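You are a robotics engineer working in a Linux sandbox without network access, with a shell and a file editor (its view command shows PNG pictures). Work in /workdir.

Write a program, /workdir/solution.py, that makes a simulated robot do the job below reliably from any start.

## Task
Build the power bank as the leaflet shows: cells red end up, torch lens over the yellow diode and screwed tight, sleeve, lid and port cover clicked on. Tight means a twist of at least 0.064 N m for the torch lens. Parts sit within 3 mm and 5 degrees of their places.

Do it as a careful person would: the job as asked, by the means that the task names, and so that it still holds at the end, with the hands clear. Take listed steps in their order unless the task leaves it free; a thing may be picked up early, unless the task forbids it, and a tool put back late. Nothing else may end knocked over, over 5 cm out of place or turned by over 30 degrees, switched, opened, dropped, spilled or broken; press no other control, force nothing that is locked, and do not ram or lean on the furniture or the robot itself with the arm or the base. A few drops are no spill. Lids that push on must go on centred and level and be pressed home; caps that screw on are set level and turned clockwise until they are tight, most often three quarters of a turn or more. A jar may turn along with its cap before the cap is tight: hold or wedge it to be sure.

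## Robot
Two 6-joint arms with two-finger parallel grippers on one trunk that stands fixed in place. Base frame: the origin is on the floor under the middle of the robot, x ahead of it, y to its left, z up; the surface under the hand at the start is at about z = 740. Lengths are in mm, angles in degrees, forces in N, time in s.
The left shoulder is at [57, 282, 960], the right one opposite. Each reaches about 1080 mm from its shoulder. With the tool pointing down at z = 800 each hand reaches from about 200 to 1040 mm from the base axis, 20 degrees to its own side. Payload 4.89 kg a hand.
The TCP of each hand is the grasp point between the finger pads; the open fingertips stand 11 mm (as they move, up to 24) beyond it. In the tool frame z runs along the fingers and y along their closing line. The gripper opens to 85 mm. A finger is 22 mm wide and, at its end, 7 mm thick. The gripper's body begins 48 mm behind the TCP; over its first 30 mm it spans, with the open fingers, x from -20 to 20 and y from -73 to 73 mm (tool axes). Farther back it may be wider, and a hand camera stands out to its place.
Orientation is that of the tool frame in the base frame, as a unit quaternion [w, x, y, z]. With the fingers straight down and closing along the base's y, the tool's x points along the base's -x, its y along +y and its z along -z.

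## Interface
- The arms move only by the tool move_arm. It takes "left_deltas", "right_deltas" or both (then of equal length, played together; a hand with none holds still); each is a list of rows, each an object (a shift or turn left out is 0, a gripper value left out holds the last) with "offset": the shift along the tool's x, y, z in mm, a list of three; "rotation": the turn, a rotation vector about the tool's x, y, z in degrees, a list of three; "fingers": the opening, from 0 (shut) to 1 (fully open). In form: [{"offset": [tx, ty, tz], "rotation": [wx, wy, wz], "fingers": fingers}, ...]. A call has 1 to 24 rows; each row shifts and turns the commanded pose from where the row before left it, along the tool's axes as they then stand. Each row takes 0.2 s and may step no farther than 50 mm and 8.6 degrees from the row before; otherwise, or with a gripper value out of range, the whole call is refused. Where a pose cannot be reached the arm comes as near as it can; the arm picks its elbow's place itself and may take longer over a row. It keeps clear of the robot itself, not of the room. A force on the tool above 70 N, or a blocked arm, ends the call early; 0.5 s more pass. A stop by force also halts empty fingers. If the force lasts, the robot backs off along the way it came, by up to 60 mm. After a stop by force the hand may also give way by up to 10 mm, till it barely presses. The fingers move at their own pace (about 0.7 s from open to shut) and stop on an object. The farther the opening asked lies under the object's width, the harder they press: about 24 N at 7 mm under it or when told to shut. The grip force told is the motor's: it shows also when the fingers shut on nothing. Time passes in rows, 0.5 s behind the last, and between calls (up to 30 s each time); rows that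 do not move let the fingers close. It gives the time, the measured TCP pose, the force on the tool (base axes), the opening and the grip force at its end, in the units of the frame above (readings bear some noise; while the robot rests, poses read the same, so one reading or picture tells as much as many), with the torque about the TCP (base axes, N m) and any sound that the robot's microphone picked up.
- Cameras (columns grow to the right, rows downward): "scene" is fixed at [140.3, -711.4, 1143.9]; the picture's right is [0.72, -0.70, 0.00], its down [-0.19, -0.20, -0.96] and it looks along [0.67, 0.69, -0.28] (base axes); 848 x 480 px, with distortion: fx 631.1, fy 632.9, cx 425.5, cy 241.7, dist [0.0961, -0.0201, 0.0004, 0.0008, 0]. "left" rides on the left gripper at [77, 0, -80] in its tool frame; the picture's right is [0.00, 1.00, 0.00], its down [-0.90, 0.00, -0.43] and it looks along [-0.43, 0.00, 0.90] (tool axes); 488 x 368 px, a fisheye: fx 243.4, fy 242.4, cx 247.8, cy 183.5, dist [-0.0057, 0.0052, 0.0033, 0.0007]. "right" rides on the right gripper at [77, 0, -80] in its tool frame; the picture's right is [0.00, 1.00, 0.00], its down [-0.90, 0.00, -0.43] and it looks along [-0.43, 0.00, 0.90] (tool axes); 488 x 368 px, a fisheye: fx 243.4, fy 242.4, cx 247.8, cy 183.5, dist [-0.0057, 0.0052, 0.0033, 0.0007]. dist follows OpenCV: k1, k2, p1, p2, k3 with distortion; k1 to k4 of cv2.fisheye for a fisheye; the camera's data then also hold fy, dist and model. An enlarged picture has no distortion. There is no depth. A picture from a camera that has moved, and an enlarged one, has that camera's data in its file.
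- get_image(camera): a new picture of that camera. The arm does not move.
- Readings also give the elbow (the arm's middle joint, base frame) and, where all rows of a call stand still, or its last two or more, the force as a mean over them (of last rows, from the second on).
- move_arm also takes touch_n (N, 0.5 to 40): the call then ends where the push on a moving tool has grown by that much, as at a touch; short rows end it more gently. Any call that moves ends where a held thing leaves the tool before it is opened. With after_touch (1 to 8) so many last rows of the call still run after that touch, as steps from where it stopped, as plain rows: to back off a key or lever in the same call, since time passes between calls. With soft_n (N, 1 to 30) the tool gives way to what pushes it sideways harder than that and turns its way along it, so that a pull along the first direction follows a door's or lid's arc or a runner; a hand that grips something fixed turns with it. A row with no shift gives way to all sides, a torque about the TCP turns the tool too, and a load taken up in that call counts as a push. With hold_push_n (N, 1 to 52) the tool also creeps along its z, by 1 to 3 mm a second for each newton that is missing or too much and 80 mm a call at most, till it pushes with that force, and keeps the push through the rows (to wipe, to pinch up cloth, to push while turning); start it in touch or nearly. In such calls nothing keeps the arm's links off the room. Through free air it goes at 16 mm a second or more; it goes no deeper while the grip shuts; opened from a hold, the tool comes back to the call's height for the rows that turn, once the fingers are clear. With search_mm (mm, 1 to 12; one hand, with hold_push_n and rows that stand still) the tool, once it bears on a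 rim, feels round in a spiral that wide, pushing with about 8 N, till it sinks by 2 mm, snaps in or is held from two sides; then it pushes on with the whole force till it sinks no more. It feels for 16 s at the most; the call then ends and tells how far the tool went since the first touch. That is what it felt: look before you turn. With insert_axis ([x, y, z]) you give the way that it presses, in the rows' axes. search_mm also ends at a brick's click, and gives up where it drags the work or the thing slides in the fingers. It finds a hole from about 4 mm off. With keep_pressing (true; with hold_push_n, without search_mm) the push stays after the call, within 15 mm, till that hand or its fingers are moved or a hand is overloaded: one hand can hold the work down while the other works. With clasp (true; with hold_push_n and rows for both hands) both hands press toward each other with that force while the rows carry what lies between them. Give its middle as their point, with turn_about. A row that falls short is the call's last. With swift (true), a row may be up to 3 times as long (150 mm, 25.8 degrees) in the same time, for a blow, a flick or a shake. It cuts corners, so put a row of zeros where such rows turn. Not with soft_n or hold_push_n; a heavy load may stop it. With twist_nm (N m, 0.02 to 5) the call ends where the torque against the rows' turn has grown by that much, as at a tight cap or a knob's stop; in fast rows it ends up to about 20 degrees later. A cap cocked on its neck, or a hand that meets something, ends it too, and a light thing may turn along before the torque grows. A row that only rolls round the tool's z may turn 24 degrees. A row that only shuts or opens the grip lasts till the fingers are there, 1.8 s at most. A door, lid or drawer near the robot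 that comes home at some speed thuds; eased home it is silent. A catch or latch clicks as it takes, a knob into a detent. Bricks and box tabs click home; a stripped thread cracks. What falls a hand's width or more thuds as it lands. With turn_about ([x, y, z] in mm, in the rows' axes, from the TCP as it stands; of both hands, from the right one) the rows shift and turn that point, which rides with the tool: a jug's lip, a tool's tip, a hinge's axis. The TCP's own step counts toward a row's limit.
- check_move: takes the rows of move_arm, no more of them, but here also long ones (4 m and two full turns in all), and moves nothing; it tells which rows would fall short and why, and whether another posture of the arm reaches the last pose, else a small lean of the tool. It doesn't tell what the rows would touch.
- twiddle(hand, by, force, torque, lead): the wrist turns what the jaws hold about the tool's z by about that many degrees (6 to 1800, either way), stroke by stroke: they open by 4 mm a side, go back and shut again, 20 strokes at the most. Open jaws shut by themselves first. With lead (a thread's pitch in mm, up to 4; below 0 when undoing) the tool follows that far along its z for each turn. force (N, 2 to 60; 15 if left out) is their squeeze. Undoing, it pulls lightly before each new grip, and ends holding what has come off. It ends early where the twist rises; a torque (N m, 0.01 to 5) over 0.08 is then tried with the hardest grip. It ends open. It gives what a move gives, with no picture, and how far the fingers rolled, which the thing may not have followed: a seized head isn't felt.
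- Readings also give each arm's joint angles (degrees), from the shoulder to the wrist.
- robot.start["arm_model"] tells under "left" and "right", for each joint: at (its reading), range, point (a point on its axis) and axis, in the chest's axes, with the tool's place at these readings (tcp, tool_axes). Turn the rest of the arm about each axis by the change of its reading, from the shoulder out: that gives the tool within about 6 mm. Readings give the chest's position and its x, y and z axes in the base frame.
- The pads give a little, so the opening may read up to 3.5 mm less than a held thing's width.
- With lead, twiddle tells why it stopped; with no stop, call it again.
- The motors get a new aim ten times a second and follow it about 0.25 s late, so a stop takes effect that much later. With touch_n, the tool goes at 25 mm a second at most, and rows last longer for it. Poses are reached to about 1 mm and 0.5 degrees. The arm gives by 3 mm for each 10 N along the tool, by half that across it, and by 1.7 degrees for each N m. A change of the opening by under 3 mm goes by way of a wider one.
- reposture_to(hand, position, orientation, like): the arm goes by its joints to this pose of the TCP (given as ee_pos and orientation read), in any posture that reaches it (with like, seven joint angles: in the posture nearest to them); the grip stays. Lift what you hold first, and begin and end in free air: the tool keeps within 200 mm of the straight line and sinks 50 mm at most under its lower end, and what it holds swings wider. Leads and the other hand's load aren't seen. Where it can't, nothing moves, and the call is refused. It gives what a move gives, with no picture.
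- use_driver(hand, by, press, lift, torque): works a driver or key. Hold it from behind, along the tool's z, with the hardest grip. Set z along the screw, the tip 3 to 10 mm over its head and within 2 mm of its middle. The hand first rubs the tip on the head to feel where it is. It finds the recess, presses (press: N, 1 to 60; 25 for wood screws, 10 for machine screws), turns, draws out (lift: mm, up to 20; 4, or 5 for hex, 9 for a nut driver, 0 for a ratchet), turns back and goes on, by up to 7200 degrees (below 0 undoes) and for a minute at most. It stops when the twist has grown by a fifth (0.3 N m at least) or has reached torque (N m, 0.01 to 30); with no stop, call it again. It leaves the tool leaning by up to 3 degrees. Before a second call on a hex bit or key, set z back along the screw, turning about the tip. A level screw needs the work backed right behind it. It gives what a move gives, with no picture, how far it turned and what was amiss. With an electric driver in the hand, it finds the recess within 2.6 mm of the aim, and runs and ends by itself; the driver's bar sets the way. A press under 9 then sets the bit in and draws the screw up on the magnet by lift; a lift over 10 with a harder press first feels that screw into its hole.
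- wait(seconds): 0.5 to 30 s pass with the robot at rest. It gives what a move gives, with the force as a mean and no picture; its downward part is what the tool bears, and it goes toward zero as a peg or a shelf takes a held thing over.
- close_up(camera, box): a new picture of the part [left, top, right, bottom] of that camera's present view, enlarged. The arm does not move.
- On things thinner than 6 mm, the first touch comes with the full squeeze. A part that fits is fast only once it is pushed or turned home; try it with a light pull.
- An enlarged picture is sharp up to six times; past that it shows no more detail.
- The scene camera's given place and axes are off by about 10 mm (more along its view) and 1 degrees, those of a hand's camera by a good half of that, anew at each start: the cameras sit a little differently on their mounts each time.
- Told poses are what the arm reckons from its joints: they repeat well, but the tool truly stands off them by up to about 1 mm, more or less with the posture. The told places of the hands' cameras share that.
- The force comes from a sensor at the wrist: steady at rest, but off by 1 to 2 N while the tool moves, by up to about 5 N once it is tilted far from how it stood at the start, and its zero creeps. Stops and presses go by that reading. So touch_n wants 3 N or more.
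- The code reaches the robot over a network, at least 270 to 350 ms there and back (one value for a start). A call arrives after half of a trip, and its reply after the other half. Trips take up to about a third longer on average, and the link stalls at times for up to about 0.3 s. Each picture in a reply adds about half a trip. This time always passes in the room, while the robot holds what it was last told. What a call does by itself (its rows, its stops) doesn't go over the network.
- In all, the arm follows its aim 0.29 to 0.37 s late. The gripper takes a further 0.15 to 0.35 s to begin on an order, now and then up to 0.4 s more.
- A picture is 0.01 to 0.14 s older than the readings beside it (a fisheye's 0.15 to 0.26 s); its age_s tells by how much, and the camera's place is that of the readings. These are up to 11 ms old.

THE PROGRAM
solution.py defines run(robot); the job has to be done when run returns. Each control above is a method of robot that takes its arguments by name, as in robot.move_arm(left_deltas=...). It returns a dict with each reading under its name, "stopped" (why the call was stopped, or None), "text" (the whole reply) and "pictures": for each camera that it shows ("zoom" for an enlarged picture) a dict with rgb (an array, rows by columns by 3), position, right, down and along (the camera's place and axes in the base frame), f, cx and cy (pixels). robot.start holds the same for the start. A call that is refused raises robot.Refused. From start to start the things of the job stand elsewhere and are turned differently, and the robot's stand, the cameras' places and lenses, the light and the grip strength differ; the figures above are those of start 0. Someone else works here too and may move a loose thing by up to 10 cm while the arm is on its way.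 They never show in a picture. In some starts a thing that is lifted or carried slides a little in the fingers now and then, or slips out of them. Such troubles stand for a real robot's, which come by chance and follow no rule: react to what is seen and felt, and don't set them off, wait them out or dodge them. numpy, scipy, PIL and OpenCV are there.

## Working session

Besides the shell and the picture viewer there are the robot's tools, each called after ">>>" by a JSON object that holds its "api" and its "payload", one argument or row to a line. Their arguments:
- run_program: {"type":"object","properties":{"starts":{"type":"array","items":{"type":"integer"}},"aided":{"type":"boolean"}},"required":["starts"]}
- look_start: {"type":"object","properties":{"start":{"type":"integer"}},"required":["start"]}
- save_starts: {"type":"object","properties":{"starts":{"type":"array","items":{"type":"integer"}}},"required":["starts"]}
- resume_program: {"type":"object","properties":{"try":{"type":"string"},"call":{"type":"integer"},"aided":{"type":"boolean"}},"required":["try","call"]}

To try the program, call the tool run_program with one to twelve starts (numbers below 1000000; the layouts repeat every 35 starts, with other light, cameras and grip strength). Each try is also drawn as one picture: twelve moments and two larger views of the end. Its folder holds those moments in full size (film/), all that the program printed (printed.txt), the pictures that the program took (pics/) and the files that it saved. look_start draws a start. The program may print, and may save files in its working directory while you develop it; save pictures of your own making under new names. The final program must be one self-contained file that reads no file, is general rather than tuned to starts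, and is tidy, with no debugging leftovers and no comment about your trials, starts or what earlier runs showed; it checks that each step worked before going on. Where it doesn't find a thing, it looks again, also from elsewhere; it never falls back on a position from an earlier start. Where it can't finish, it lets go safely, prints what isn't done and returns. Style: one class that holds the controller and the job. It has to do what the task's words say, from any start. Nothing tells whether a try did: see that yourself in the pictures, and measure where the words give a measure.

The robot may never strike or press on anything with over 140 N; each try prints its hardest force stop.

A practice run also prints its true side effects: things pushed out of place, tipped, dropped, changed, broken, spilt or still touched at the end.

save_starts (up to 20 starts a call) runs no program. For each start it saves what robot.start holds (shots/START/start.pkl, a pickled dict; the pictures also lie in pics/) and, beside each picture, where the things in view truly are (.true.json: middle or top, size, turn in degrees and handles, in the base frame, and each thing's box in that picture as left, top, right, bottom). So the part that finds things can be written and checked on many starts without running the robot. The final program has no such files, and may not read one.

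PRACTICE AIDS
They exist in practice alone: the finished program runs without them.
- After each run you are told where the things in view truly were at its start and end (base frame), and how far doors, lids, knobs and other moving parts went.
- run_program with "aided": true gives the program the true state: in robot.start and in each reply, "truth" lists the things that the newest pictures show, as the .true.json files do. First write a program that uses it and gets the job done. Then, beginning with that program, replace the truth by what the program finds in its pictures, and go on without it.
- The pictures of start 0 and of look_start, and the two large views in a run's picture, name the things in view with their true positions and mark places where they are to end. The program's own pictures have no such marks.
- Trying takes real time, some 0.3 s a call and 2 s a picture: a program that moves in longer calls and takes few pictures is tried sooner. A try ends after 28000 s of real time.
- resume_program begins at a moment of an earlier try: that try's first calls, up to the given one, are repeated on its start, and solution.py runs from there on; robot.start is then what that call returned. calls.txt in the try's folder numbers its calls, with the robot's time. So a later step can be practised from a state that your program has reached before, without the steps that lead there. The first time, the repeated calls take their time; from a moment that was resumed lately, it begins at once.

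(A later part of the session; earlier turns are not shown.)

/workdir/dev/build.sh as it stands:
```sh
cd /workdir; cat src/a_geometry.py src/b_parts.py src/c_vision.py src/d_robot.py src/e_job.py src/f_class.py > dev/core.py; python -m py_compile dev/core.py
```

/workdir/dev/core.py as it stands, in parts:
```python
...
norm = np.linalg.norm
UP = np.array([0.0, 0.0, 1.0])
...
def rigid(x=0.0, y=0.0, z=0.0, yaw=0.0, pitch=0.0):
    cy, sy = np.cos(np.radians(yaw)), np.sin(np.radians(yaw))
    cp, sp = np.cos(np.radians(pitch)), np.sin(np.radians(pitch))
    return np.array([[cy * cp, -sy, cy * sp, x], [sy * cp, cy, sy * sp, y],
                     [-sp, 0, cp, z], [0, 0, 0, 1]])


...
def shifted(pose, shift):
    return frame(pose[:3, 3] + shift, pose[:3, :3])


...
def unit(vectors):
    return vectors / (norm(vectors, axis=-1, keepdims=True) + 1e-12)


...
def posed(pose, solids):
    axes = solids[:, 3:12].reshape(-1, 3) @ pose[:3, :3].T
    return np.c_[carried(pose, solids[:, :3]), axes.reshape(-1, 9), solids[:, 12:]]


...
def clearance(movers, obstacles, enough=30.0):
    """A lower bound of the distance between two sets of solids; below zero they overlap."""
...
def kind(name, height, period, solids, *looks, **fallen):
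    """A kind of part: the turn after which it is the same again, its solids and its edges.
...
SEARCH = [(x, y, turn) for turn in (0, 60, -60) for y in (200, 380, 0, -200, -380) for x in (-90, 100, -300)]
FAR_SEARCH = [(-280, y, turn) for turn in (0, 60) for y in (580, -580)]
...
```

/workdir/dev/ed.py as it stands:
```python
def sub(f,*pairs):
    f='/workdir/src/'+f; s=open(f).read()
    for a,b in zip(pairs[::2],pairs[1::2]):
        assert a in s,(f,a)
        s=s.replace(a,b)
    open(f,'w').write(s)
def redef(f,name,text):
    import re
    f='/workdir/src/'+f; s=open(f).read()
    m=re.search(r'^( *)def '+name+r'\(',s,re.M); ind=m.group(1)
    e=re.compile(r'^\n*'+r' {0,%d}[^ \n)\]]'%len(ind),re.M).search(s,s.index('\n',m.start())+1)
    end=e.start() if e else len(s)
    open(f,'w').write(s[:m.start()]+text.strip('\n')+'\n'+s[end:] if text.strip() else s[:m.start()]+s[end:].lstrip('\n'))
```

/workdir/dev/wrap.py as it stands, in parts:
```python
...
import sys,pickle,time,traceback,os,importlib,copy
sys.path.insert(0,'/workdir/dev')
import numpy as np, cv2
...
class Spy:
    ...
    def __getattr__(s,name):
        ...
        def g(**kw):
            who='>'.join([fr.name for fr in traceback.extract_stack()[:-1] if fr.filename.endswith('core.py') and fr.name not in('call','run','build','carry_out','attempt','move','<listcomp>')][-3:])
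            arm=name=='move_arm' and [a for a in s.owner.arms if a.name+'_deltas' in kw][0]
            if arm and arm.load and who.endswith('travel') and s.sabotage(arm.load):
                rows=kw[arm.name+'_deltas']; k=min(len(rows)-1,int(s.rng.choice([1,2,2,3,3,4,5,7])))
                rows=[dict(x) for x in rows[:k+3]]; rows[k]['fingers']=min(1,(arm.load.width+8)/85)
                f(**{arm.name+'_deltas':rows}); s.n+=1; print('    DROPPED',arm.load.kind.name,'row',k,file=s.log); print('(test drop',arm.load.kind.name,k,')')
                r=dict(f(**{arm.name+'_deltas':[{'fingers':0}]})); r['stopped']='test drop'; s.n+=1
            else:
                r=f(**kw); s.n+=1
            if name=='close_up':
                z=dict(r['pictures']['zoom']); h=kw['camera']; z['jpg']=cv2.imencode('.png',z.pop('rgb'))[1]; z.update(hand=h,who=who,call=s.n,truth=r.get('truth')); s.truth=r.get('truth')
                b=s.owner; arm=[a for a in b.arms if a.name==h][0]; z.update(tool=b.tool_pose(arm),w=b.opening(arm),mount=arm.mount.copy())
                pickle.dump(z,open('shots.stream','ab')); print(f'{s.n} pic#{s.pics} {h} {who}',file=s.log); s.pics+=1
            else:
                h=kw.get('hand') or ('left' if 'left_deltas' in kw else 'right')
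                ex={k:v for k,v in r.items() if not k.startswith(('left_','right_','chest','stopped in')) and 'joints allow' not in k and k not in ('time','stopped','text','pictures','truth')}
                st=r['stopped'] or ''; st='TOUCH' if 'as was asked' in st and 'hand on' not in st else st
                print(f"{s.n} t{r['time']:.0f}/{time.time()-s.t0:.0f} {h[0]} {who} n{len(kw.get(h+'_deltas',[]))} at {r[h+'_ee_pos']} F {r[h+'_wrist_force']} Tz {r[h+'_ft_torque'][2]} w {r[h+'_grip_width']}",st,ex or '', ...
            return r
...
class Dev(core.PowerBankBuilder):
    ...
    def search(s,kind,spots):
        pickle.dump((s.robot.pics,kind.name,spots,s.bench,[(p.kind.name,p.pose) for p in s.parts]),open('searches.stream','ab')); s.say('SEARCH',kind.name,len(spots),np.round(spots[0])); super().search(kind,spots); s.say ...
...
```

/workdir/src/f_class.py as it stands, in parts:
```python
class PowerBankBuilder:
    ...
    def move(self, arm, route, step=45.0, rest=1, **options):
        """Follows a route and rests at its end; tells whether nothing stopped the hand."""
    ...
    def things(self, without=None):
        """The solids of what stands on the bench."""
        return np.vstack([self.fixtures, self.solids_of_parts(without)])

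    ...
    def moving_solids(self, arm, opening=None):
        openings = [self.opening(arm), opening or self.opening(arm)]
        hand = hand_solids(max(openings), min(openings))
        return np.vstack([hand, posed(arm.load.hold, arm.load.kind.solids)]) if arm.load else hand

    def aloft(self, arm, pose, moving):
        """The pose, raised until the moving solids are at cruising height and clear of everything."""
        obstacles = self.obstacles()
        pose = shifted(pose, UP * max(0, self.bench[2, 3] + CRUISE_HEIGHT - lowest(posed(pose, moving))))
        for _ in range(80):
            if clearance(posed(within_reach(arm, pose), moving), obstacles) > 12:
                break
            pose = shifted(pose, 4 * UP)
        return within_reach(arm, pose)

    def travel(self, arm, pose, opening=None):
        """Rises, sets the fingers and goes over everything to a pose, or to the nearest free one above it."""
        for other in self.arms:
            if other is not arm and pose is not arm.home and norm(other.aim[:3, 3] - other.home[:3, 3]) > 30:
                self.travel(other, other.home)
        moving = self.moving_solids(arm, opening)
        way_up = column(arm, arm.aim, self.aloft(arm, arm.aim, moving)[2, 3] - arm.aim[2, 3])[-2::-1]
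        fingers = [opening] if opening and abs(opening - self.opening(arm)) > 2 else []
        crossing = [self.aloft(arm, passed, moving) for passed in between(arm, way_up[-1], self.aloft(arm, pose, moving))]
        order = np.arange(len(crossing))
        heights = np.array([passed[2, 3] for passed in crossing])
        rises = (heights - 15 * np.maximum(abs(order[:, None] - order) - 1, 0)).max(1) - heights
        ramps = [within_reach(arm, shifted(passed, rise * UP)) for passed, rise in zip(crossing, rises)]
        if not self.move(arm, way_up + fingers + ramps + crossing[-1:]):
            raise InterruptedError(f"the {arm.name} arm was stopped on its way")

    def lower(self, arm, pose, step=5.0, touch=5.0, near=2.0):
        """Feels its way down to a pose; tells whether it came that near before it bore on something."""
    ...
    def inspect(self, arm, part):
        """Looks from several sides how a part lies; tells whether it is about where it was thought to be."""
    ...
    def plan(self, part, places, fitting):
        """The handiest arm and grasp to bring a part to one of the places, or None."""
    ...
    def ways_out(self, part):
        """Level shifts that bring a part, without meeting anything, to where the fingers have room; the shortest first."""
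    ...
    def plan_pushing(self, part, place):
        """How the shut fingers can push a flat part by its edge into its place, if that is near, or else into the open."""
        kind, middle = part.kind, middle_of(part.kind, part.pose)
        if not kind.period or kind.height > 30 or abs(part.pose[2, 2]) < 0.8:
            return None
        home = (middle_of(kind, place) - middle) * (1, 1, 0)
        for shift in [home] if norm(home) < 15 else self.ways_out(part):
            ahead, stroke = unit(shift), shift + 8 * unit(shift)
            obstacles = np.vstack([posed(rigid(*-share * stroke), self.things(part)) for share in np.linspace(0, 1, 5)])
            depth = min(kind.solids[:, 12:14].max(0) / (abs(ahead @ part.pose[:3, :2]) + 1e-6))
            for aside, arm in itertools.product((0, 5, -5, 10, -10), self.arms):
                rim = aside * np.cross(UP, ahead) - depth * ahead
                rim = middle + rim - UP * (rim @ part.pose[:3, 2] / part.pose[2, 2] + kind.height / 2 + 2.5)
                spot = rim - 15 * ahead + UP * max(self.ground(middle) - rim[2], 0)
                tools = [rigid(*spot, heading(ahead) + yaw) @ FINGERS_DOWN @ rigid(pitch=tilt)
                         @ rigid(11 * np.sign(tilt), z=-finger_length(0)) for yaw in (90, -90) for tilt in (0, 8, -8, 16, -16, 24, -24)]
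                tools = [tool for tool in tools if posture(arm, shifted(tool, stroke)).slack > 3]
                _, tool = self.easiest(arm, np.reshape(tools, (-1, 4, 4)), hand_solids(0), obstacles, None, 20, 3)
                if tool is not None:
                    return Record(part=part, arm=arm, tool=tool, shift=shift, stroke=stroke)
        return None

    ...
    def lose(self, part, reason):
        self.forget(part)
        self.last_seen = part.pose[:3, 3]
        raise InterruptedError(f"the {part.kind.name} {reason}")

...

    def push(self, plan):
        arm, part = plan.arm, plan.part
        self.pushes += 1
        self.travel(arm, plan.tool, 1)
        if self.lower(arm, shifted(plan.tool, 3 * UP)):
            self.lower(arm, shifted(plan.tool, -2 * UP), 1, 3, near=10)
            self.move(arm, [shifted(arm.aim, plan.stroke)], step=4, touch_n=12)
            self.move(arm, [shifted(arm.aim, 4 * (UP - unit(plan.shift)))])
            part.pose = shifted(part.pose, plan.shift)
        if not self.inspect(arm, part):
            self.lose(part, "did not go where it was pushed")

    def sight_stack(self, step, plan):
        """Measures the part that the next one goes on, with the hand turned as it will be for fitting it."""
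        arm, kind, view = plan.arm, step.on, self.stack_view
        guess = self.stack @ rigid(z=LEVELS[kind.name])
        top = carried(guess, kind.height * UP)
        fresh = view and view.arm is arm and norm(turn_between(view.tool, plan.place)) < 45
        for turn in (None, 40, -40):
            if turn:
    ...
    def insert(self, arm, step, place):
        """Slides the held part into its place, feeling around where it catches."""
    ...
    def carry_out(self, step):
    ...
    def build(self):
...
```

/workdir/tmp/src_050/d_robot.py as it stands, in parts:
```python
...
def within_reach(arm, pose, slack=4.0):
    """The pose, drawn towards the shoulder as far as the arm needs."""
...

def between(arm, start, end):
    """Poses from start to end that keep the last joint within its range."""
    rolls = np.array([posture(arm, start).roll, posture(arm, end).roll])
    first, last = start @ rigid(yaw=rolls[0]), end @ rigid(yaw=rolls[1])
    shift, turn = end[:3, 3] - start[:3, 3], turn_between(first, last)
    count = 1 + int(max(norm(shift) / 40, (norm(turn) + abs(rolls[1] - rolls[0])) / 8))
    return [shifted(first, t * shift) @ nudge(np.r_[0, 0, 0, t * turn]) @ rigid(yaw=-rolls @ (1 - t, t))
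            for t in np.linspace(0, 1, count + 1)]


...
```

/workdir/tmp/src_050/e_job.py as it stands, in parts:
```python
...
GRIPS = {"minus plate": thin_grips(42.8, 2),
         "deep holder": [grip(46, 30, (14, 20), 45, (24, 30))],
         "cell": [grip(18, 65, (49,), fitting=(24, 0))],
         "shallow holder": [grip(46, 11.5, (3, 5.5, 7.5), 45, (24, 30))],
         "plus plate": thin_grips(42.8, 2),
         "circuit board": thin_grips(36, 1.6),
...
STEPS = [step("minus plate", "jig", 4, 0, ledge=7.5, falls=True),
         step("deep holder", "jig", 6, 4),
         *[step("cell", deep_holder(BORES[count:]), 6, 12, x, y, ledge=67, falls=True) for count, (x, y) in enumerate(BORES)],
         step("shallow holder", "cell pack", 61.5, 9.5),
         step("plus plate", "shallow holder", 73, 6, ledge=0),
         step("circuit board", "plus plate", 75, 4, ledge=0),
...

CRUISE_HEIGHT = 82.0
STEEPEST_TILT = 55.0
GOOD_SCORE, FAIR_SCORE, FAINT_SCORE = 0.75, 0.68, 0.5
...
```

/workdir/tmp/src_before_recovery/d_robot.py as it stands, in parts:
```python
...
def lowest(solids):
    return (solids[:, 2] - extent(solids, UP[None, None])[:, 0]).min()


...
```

View /workdir/tmp/a.png

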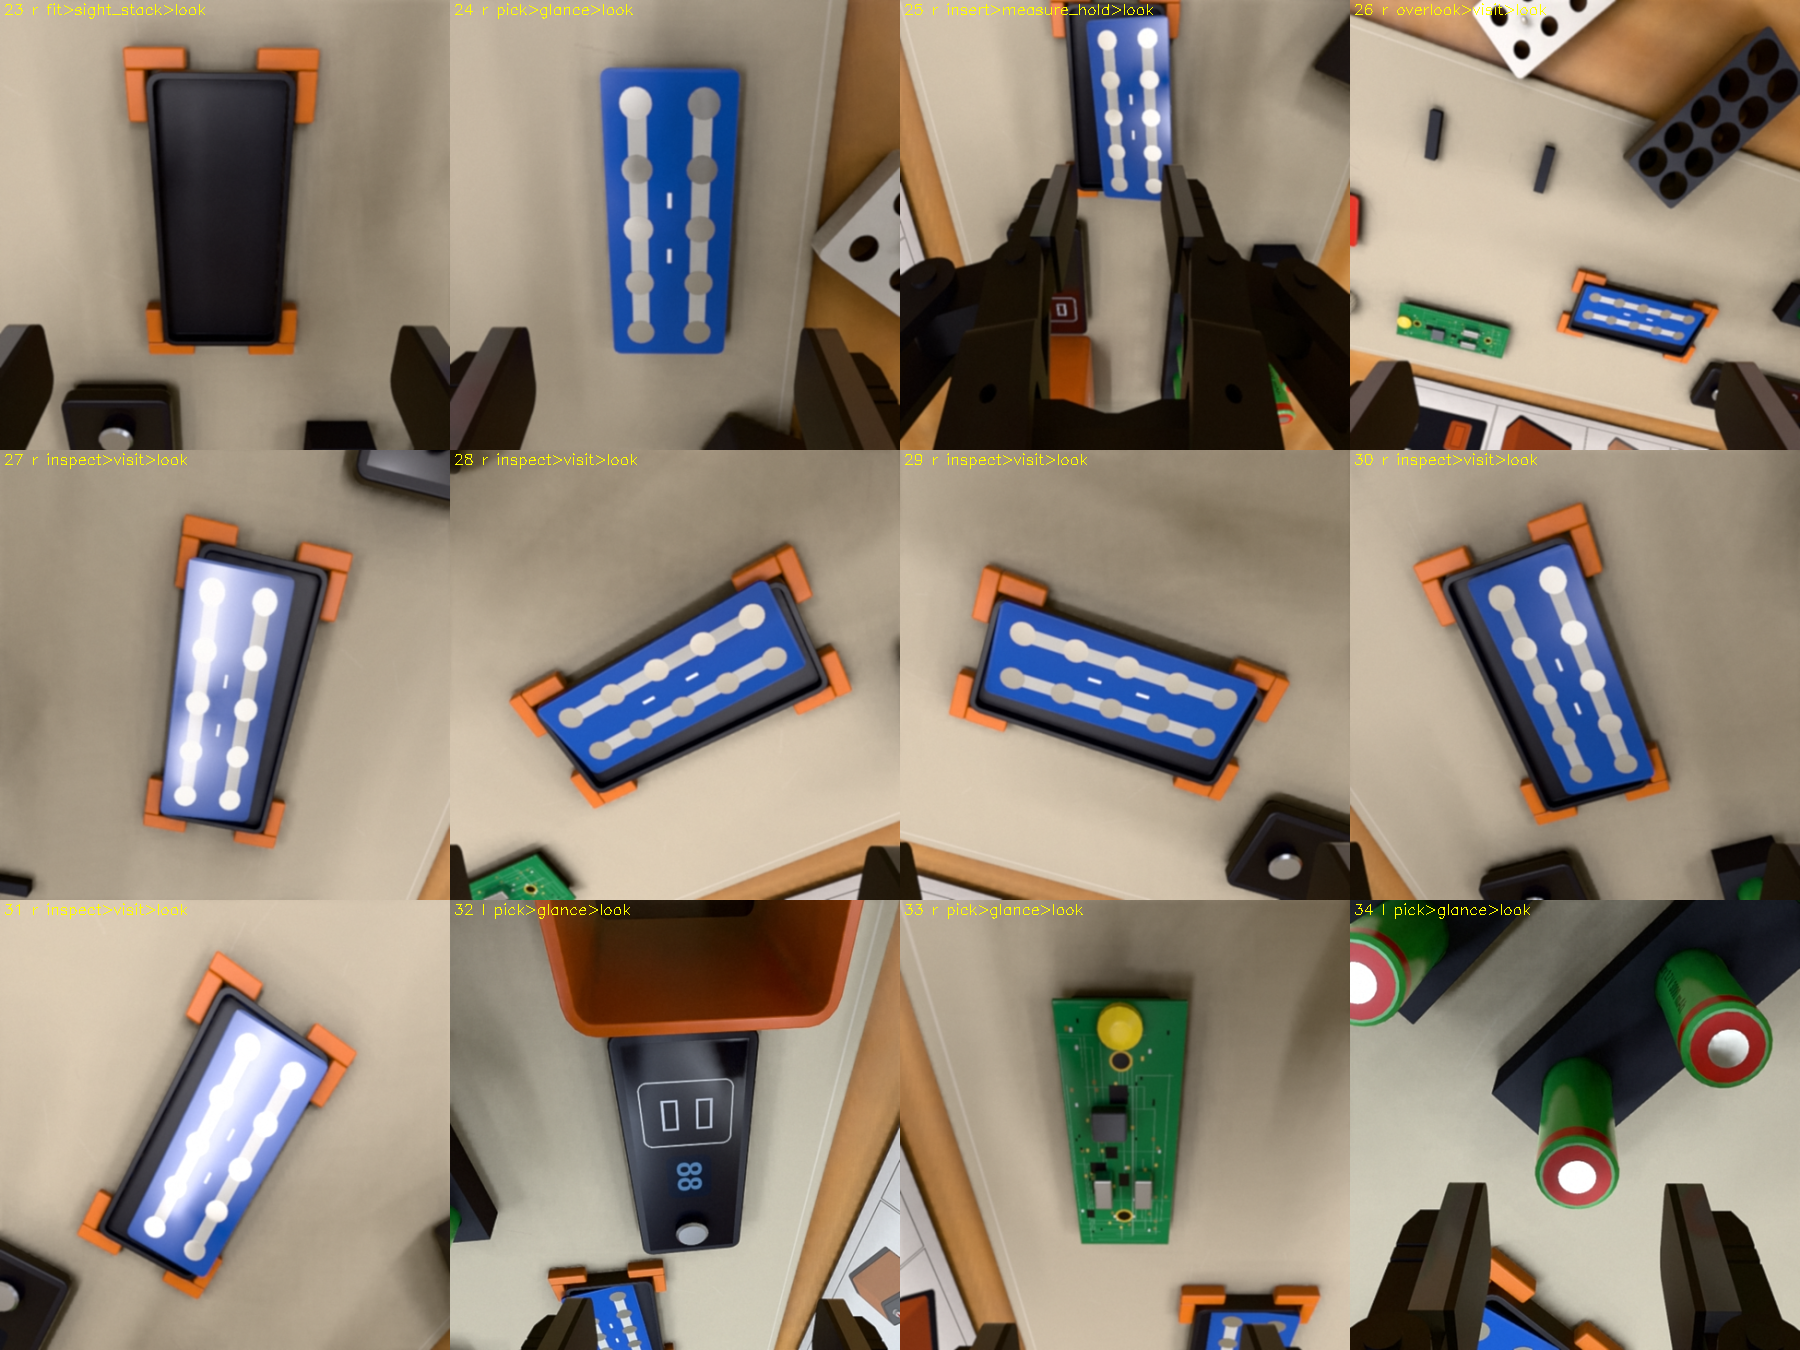

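```bash
cd /workdir; cat > tmp/e2.py <<'E'
import sys; sys.path.insert(0,'/workdir/dev')
from ed import *
sub('d_robot.py','def between(arm, start, end):','def between(arm, start, end, spacing):','norm(shift) / 40','norm(shift) / spacing')
sub('e_job.py','CRUISE_HEIGHT = 82.0\n','CRUISE = Record(height=82.0, step=45.0)\nCARRY = Record(height=20.0, step=20.0)\n')
redef('f_class.py','aloft','''
    def aloft(self, arm, pose, moving):
        """The pose, raised until the moving solids are clear of everything.

        A load stays low, so that it cannot fall far, as long as the places of all parts are known.
        """
        obstacles = self.obstacles()
        height = (CARRY if arm.load and not any(map(self.missing, GRIPS)) else CRUISE).height
        pose = shifted(pose, UP * max(0, self.bench[2, 3] + height - lowest(posed(pose, moving))))
        for _ in range(80):
            if clearance(posed(within_reach(arm, pose), moving), obstacles) > 12:
                break
            pose = shifted(pose, 4 * UP)
        return within_reach(arm, pose)
''')
sub('f_class.py',
'''        moving = self.moving_solids(arm, opening)
        way_up''','''        moving, step = self.moving_solids(arm, opening), (CARRY if arm.load else CRUISE).step
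        way_up''',
'''        crossing = [self.aloft(arm, passed, moving) for passed in between(arm, way_up[-1], self.aloft(arm, pose, moving))]
''','''        first, *middle, last = between(arm, way_up[-1], self.aloft(arm, pose, moving), step - 5)
        middle = [shifted(passed, -100 * UP) if arm.load else passed for passed in middle]
        crossing = [self.aloft(arm, passed, moving) for passed in (first, *middle, last)]
''',
'way_up + fingers + ramps + crossing[-1:]):','way_up + fingers + ramps + crossing[-1:], step):',
'''        for shift in [home] if norm(home) < 15 else self.ways_out(part):
            ahead, stroke = unit(shift), shift + 8 * unit(shift)
            obstacles = np.vstack([posed(rigid(*-share * stroke), self.things(part)) for share in np.linspace(0, 1, 5)])
''','''        shifts, climb = ([home], 4 * UP) if norm(home) < 25 else (self.ways_out(part), 0 * UP)
        for shift in shifts:
            ahead, stroke = unit(shift), shift + 8 * unit(shift)
            obstacles = np.vstack([posed(rigid(*-share * stroke - climb), self.things(part)) for share in np.linspace(0, 1, 5)])
''')
redef('f_class.py','push','''
    def push(self, plan):
        """Pushes a part along; the fingers climb by small steps over a rim that is in their way."""
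        arm, part, ahead = plan.arm, plan.part, unit(plan.shift)
        self.pushes += 1
        self.travel(arm, plan.tool, 1)
        if self.lower(arm, shifted(plan.tool, 3 * UP)):
            self.lower(arm, shifted(plan.tool, -2 * UP), 1, 3, near=10)
            end = shifted(arm.aim, plan.stroke)
            for _ in range(10):
                if self.move(arm, [end], step=3, touch_n=8):
                    break
                end = shifted(end, 0.7 * UP)
                self.move(arm, [shifted(arm.aim, (end[2, 3] - arm.aim[2, 3]) * UP - 3 * ahead)])
            self.move(arm, [shifted(arm.aim, 4 * (UP - ahead))])
            part.pose = shifted(part.pose, plan.shift)
        if not self.inspect(arm, part):
            self.lose(part, "did not go where it was pushed")
''')
E
python tmp/e2.py; sh dev/build.sh; sed -i 's/k=min(len(rows)-1,int(s.rng.choice(\[1,2,2,3,3,4,5,7\])))/k=int(s.rng.integers(min(1,len(rows)-1),len(rows)))/' dev/wrap.py; grep -n "s.rng.integers" dev/wrap.py; ls runs/055_start51/states; echo /workdir/runs/055_start51/states/73.pkl > dev/resume.txt; cat > dev/mode.py <<'E'
for st in STEPS[:4]: b.carry_out(st); b.steps_done+=1
E
```

```text
19:                rows=kw[arm.name+'_deltas']; k=int(s.rng.integers(min(1,len(rows)-1),len(rows)))
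100.pkl
109.pkl
51.pkl
73.pkl
82.pkl
91.pkl
```

>>> {"api": "resume_program", "payload": {
  "try": "055_start51",
  "call": 73,
  "aided": true
}}

```text
start 51: the program ran to its end; ended at 351 s after 55 calls; force stops 0; side effects: none; picture: runs/056_start51/film.png
truly, at the start (base frame, mm): minus plate middle [810.0, -250.0, 757.0], turned -90.0 degrees; deep cell holder middle [745.0, -114.0, 762.0], turned -28.0 degrees; battery cell middle [795.0, 205.0, 780.0], turned -90.0 degrees; battery cell middle [795.0, 163.0, 780.0], turned -43.0 degrees; battery cell middle [795.0, 121.0, 780.0], turned 4.0 degrees; battery cell middle [795.0, 79.0, 780.0], turned 51.0 degrees; battery cell middle [795.0, 37.0, 780.0], turned 98.0 degrees; battery cell middle [855.0, 205.0, 780.0], turned 145.0 degrees; battery cell middle [855.0, 163.0, 780.0], turned -168.0 degrees; battery cell middle [855.0, 121.0, 780.0], turned -121.0 degrees; battery cell middle [855.0, 79.0, 780.0], turned -74.0 degrees; battery cell middle [855.0, 37.0, 780.0], turned -27.0 degrees; shallow cell holder middle [700.0, -226.0, 754.0], turned -37.0 degrees; plus plate middle [892.0, -390.0, 757.0], turned -90.0 degrees; circuit board middle [975.0, -250.0, 760.0], turned -90.0 degrees; case sleeve middle [965.0, 190.0, 785.0], turned -90.0 degrees
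truly, at the end (base frame, mm): minus plate middle [916.0, -96.0, 753.0], turned -89.0 degrees; deep cell holder middle [914.0, -96.0, 769.0], turned 90.0 degrees; battery cell middle [795.0, 205.0, 780.0], turned -90.0 degrees; battery cell middle [795.0, 163.0, 780.0], turned -43.0 degrees; battery cell middle [795.0, 121.0, 780.0], turned 4.0 degrees; battery cell middle [795.0, 79.0, 780.0], turned 51.0 degrees; battery cell middle [925.0, -75.0, 786.0], turned 72.0 degrees; battery cell middle [855.0, 205.0, 780.0], turned 145.0 degrees; battery cell middle [855.0, 163.0, 780.0], turned -168.0 degrees; battery cell middle [855.0, 121.0, 780.0], turned -121.0 degrees; battery cell middle [855.0, 79.0, 780.0], turned -74.0 degrees; battery cell middle [925.0, -53.0, 786.0], turned -48.0 degrees; shallow cell holder middle [700.0, -226.0, 754.0], turned -37.0 degrees; plus plate middle [892.0, -390.0, 757.0], turned -90.0 degrees; circuit board middle [975.0, -250.0, 760.0], turned -90.0 degrees; case sleeve middle [965.0, 190.0, 785.0], turned -90.0 degrees
calls 128 pics 16 real s 121 cpu 21
```

```bash
cd /workdir; cut -c1-230 runs/056_start51/log.txt | head -90
```

```text
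    ===== STEP 0 minus plate at call 73 real 0
    attempt at call 73
    plan aside0 minus plate [908.9  -96.31 755.88] yaw 92.1 tilt 7.9 1.3s None
    plan aside45 minus plate [908.9  -96.31 755.88] yaw 92.1 tilt 7.9 1.3s None
    plan aside90 minus plate [908.9  -96.31 755.88] yaw 92.1 tilt 7.9 0.6s None
    plan aside90 minus plate [908.9  -96.31 755.88] yaw 92.1 tilt 7.9 0.1s None
74 t214/7 r rearrange>push>travel n12 at [872.7, -104.1, 856.5] F [-1.2, -1.0, -1.8] Tz 0.14 w 0.0  
75 t218/11 r rearrange>push>lower n16 at [872.8, -104.5, 785.9] F [-1.6, -0.6, -1.4] Tz 0.15 w 0.0  
    lowered True off [-0.14 -0.51  0.06] [-0.1   0.12 -0.27] slack 31
76 t220/12 r rearrange>push>lower n6 at [872.9, -103.8, 781.4] F [-1.9, -1.3, -1.7] Tz 0.17 w 0.0  
    lowered True off [-0.04  0.19  0.56] [-0.1   0.12 -0.27] slack 31
77 t222/14 r rearrange>push n6 at [885.3, -101.6, 781.0] F [-7.6, -3.8, -0.5] Tz 0.13 w 0.0  
78 t224/16 r rearrange>push n2 at [884.0, -102.0, 785.0] F [-1.6, -1.0, -1.9] Tz 0.14 w 0.0  
79 t231/19 r inspect>visit>travel n24 at [908.9, -126.5, 885.3] F [0.0, -0.1, -0.1] Tz 0.01 w 85.2  
80 t233/21 r inspect>visit>travel n8 at [917.8, -133.9, 893.2] F [0.2, 0.1, 0.1] Tz 0.01 w 85.2  
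81 pic#0 right inspect>visit>look
82 t237/24 r inspect>visit>travel n11 at [907.5, -90.2, 882.3] F [0.1, 0.0, -0.2] Tz 0.01 w 85.2  
83 pic#1 right inspect>visit>look
84 t241/27 r inspect>visit>travel n12 at [906.6, -98.9, 882.4] F [0.3, 0.6, 0.6] Tz 0.0 w 85.2  
85 pic#2 right inspect>visit>look
86 t244/29 r inspect>visit>travel n11 at [912.1, -103.6, 882.2] F [0.6, 0.4, 0.8] Tz 0.0 w 85.2  
87 pic#3 right inspect>visit>look
88 t248/32 r inspect>visit>travel n11 at [890.2, -63.3, 892.9] F [0.5, -0.1, 0.2] Tz 0.0 w 85.2  
89 pic#4 right inspect>visit>look
    INSPECT minus plate pics 0 from [915.2  -95.04 756.87] -> True [916.82 -95.61 752.57] yaw -89.2 tilt 0.5 sc 0.95 vis 1.00 (0, 50) [916.82 -95.61 752.57] yaw -89.2 tilt 0.5 | mid [916.8 -95.6 753.6] true [917.0, -95.0, 753.0] -
    attempt at call 89
    ===== STEP 1 deep holder at call 89 real 47
    attempt at call 89
    plan fit deep holder [ 746.38 -114.58  746.87] yaw 151.6 tilt 6.4 0.2s right cost 24.9 grasp [ 0.   0.  35.7] tilt 0 open 62 rolls -43 78
90 t266/54 r fit>sight_stack>travel n8 at [912.2, -95.8, 849.5] F [0.4, -0.1, 0.8] Tz 0.01 w 85.2  
91 pic#5 right fit>sight_stack>look
    measure jig [914.92 -95.04 747.92] yaw -89.9 tilt 0.1 d [-0.01 -0.28 -0.08] [ 0.01 -0.08  0.  ] sc 1.00 
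92 t272/58 r fit>pick>travel n21 at [742.4, -113.6, 850.5] F [0.0, -0.2, 0.1] Tz 0.01 w 62.0  
93 pic#6 right pick>glance>look
    detect deep holder ['[ 747.13 -114.05  747.04] yaw 151.9 tilt 7.2 sc 0.97'] | mid [ 745.3 -114.1  761.9] true [745.0, -114.0, 762.0] -28.0 7
94 t277/61 r fit>pick>lower n16 at [743.1, -113.8, 782.9] F [0.6, 0.1, 0.3] Tz 0.01 w 62.0  
    lowered True off [0.42 0.27 0.44] [ 0.07  0.17 -0.24] slack 206
95 t279/63 r fit>pick>grip n1 at [743.0, -113.9, 783.0] F [0.5, 0.2, 2.8] Tz 0.01 w 45.6  
96 t284/68 r fit>travel n21 at [914.8, -95.6, 807.7] F [0.1, 0.2, -0.1] Tz 0.01 w 45.6  
97 pic#7 right insert>measure_hold>look
    measure deep holder [914.94 -95.84 771.83] yaw 89.5 tilt 0.2 d [-0.24 -0.14 -0.17] [-0.09 -0.2  -0.19] sc 0.90 | mid [914.9 -95.9 786.8] true [915.0, -96.0, 787.0] 89.0 0
98 t287/71 r fit>insert>zero_force n5 at [915.0, -95.7, 797.6] F [0.5, -0.2, -0.1] Tz 0.0 w 45.6  
99 t289/73 r fit>insert>lower n6 at [914.4, -95.2, 792.8] F [0.5, 0.1, -0.2] Tz 0.0 w 45.6 TOUCH 
100 t290/74 r fit>insert>lower n3 at [914.8, -95.4, 790.9] F [0.5, 0.4, -0.2] Tz 0.01 w 45.6  
101 t292/76 r fit>insert>lower n3 at [914.7, -95.3, 790.1] F [0.0, 0.0, 0.9] Tz 0.01 w 45.6 TOUCH 
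    lowered True off [-0.13 -0.63  3.23] [ 0.09 -0.36  0.09] slack 9
102 t294/78 r fit>fasten>let_go n4 at [915.1, -95.2, 819.9] F [0.8, -0.1, -0.2] Tz 0.0 w 58.9  
103 t297/79 r fit>confirm>travel n7 at [910.9, -96.1, 854.7] F [0.5, -0.1, -0.1] Tz 0.0 w 85.2  
104 pic#8 right fit>confirm>look
    measure deep holder [914.76 -95.62 753.89] yaw 90.1 tilt 0.4 d [-0.58  0.17 -0.11] [-0.01 -0.44  0.02] sc 0.96 | mid [914.8 -95.7 768.9] true [915.0, -96.0, 769.0] 90.0 0
    ===== STEP 2 cell at call 104 real 80
    attempt at call 104
    plan fit cell [854.83  36.6  747.99] yaw 0.1 tilt 0.0 0.2s right cost 23.9 grasp [-3.4   0.   74.69] tilt 8 open 34 rolls 24 16
105 t302/82 r fit>sight_stack>travel n13 at [922.6, -53.0, 888.6] F [0.7, 0.4, 0.6] Tz 0.0 w 85.2  
106 pic#9 right fit>sight_stack>look
    measure deep holder [914.57 -95.99 754.19] yaw -89.9 tilt 0.2 d [ 0.95 -0.35  0.19] [-0.18  0.01  0.04] sc 0.93 | mid [914.6 -96.  769.2] true [915.0, -96.0, 769.0] 90.0 0
107 t305/85 r fit>pick>travel n8 at [851.8, 34.4, 854.3] F [1.0, 0.9, 1.1] Tz 0.0 w 34.1  
108 pic#10 right pick>glance>look
    detect cell ['[854.93  36.73 748.  ] yaw 0.1 tilt 0.0 sc 1.00'] | mid [854.9  36.7 780.5] true [855.0, 37.0, 780.0] -27.0 0
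109 t309/87 r fit>pick>lower n9 at [852.3, 34.6, 822.5] F [1.0, 0.7, 0.9] Tz 0.01 w 34.1  
    lowered True off [-0.23  0.27 -0.19] [0.31 0.06 0.04] slack 40
110 t310/88 r fit>pick>grip n1 at [852.0, 34.2, 822.4] F [1.1, 0.7, 0.7] Tz 0.01 w 18.3  
111 t314/91 r fit>travel n14 at [922.1, -55.5, 874.8] F [0.9, 0.6, 0.3] Tz 0.01 w 18.0  
112 pic#11 right insert>measure_hold>look
    measure cell [924.99 -54.18 799.92] yaw 30.2 tilt 0.6 d [-0.07 -0.48 -0.18] [-0.75  0.01  0.  ] sc 1.00 | mid [924.9 -53.8 832.4] true [925.0, -54.0, 833.0] -42.0 1
113 t317/94 r fit>insert>zero_force n5 at [922.6, -55.1, 861.4] F [0.8, 0.7, 0.2] Tz 0.0 w 18.0  
114 t319/96 r fit>insert>lower n9 at [922.1, -55.9, 846.9] F [0.9, 0.7, 0.6] Tz 0.01 w 18.0  
    lowered True off [-0.47 -0.63 -0.01] [-0.03 -0.16 -0.06] slack 14
115 t322/98 r fit>fasten>let_go n4 at [922.5, -55.6, 876.4] F [0.9, 0.5, 0.6] Tz 0.0 w 30.7  
116 t324/99 r fit>confirm>travel n6 at [921.2, -56.2, 911.5] F [1.2, 1.1, 0.4] Tz 0.0 w 85.2  
117 pic#12 right fit>confirm>look
    measure cell [925.01 -53.23 753.69] yaw 30.1 tilt 0.0 d [-0.19  0.04 -0.31] [0.01 0.01 0.  ] sc 1.00 | mid [925.  -53.2 786.2] true [925.0, -53.0, 786.0] -48.0 0
    ===== STEP 3 cell at call 117 real 100
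    attempt at call 117
    plan fit cell [794.7   36.83 747.99] yaw 0.1 tilt 0.0 0.1s right cost 22.3 grasp [-3.4   0.   74.69] tilt 8 open 34 rolls 23 2
    measure deep holder [914.49 -96.35 754.29] yaw -90.0 tilt 0.2 d [ 0.36 -0.08  0.29] [-0.16 -0.   -0.08] sc 0.88 | mid [914.5 -96.4 769.3] true [915.0, -96.0, 769.0] 90.0 0
118 t329/102 r fit>pick>travel n10 at [792.4, 34.9, 854.9] F [1.1, 0.9, 1.1] Tz 0.0 w 34.4  
119 pic#13 right pick>glance>look
    detect cell ['[794.89  36.91 748.  ] yaw 0.1 tilt 0.0 sc 1.00'] | mid [794.9  36.9 780.5] true [795.0, 37.0, 780.0] 98.0 0
120 t332/104 r fit>pick>lower n9 at [792.3, 34.6, 822.5] F [0.8, 0.6, 1.0] Tz 0.01 w 34.4  
    lowered True off [-0.18  0.09 -0.19] [-0.19  0.1   0.07] slack 92
121 t334/106 r fit>pick>grip n1 at [792.3, 34.6, 822.6] F [1.0, 0.3, 1.1] Tz 0.01 w 18.0  
122 t339/110 r fit>travel n20 at [921.2, -75.9, 906.2] F [0.4, 0.5, -0.3] Tz 0.01 w 18.0  
123 pic#14 right insert>measure_hold>look
    measure cell [925.65 -75.38 831.61] yaw 15.0 tilt 0.7 d [ 0.94 -0.47  0.1 ] [-0.49 -0.24  0.  ] sc 1.00 | mid [925.4 -75.1 864.1] true [925.0, -75.0, 865.0] 68.0 1
124 t342/113 r fit>insert>zero_force n8 at [921.4, -76.2, 861.9] F [0.7, 0.3, 0.1] Tz 0.02 w 18.0  
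125 t345/116 r fit>insert>lower n9 at [920.9, -76.0, 846.0] F [1.7, 1.1, 0.1] Tz 0.0 w 18.0  
    lowered True off [-0.45  0.16 -0.81] [0.12 0.07 0.  ] slack 23
126 t347/118 r fit>fasten>let_go n4 at [921.0, -76.3, 875.8] F [0.6, 0.2, 0.2] Tz 0.0 w 29.4  
127 t350/120 r fit>confirm>travel n6 at [920.9, -76.4, 911.1] F [1.2, 0.6, 0.2] Tz 0.0 w 85.2  
```

```bash
cd /workdir; cp -r src tmp/src_056; python - <<'E'
s=open('dev/wrap.py').read()
s=s.replace("if arm and arm.load and who.endswith('travel') and s.sabotage(arm.load):","if arm and arm.load and (who.endswith('travel') and s.rng.random()<.8 or who.endswith('insert>zero_force')) and s.sabotage(arm.load):")
open('dev/wrap.py','w').write(s)
E
cat > dev/mode.py <<'E'
import re as _re
N=int(_re.search(r'start(\d+)',os.getcwd()).group(1))
P={'other':[],'cell':[.5,.1]} if N%2==0 else {'other':[.6,.1],'cell':[]}
def sab(part):
    key=b.steps_done; n=done.get(key,0); p=P.get(part.kind.name,P['other'])
    hit=spy.rng.random()<(p[n] if n<len(p) else 0); done[key]=n+1 if hit else n if spy.rng.random()<.4 else 9
    return hit
done={}; spy.sabotage=sab
if N%2==0:
    co=b.carry_out
    def carry_out(step):
        if b.steps_done==12: raise RuntimeError('TEST END')
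        co(step)
    b.carry_out=carry_out
core.SEARCH[:]=core.SEARCH[:15]; core.FAR_SEARCH[:]=[]
b.build()
E
```

```text
(no output)
```

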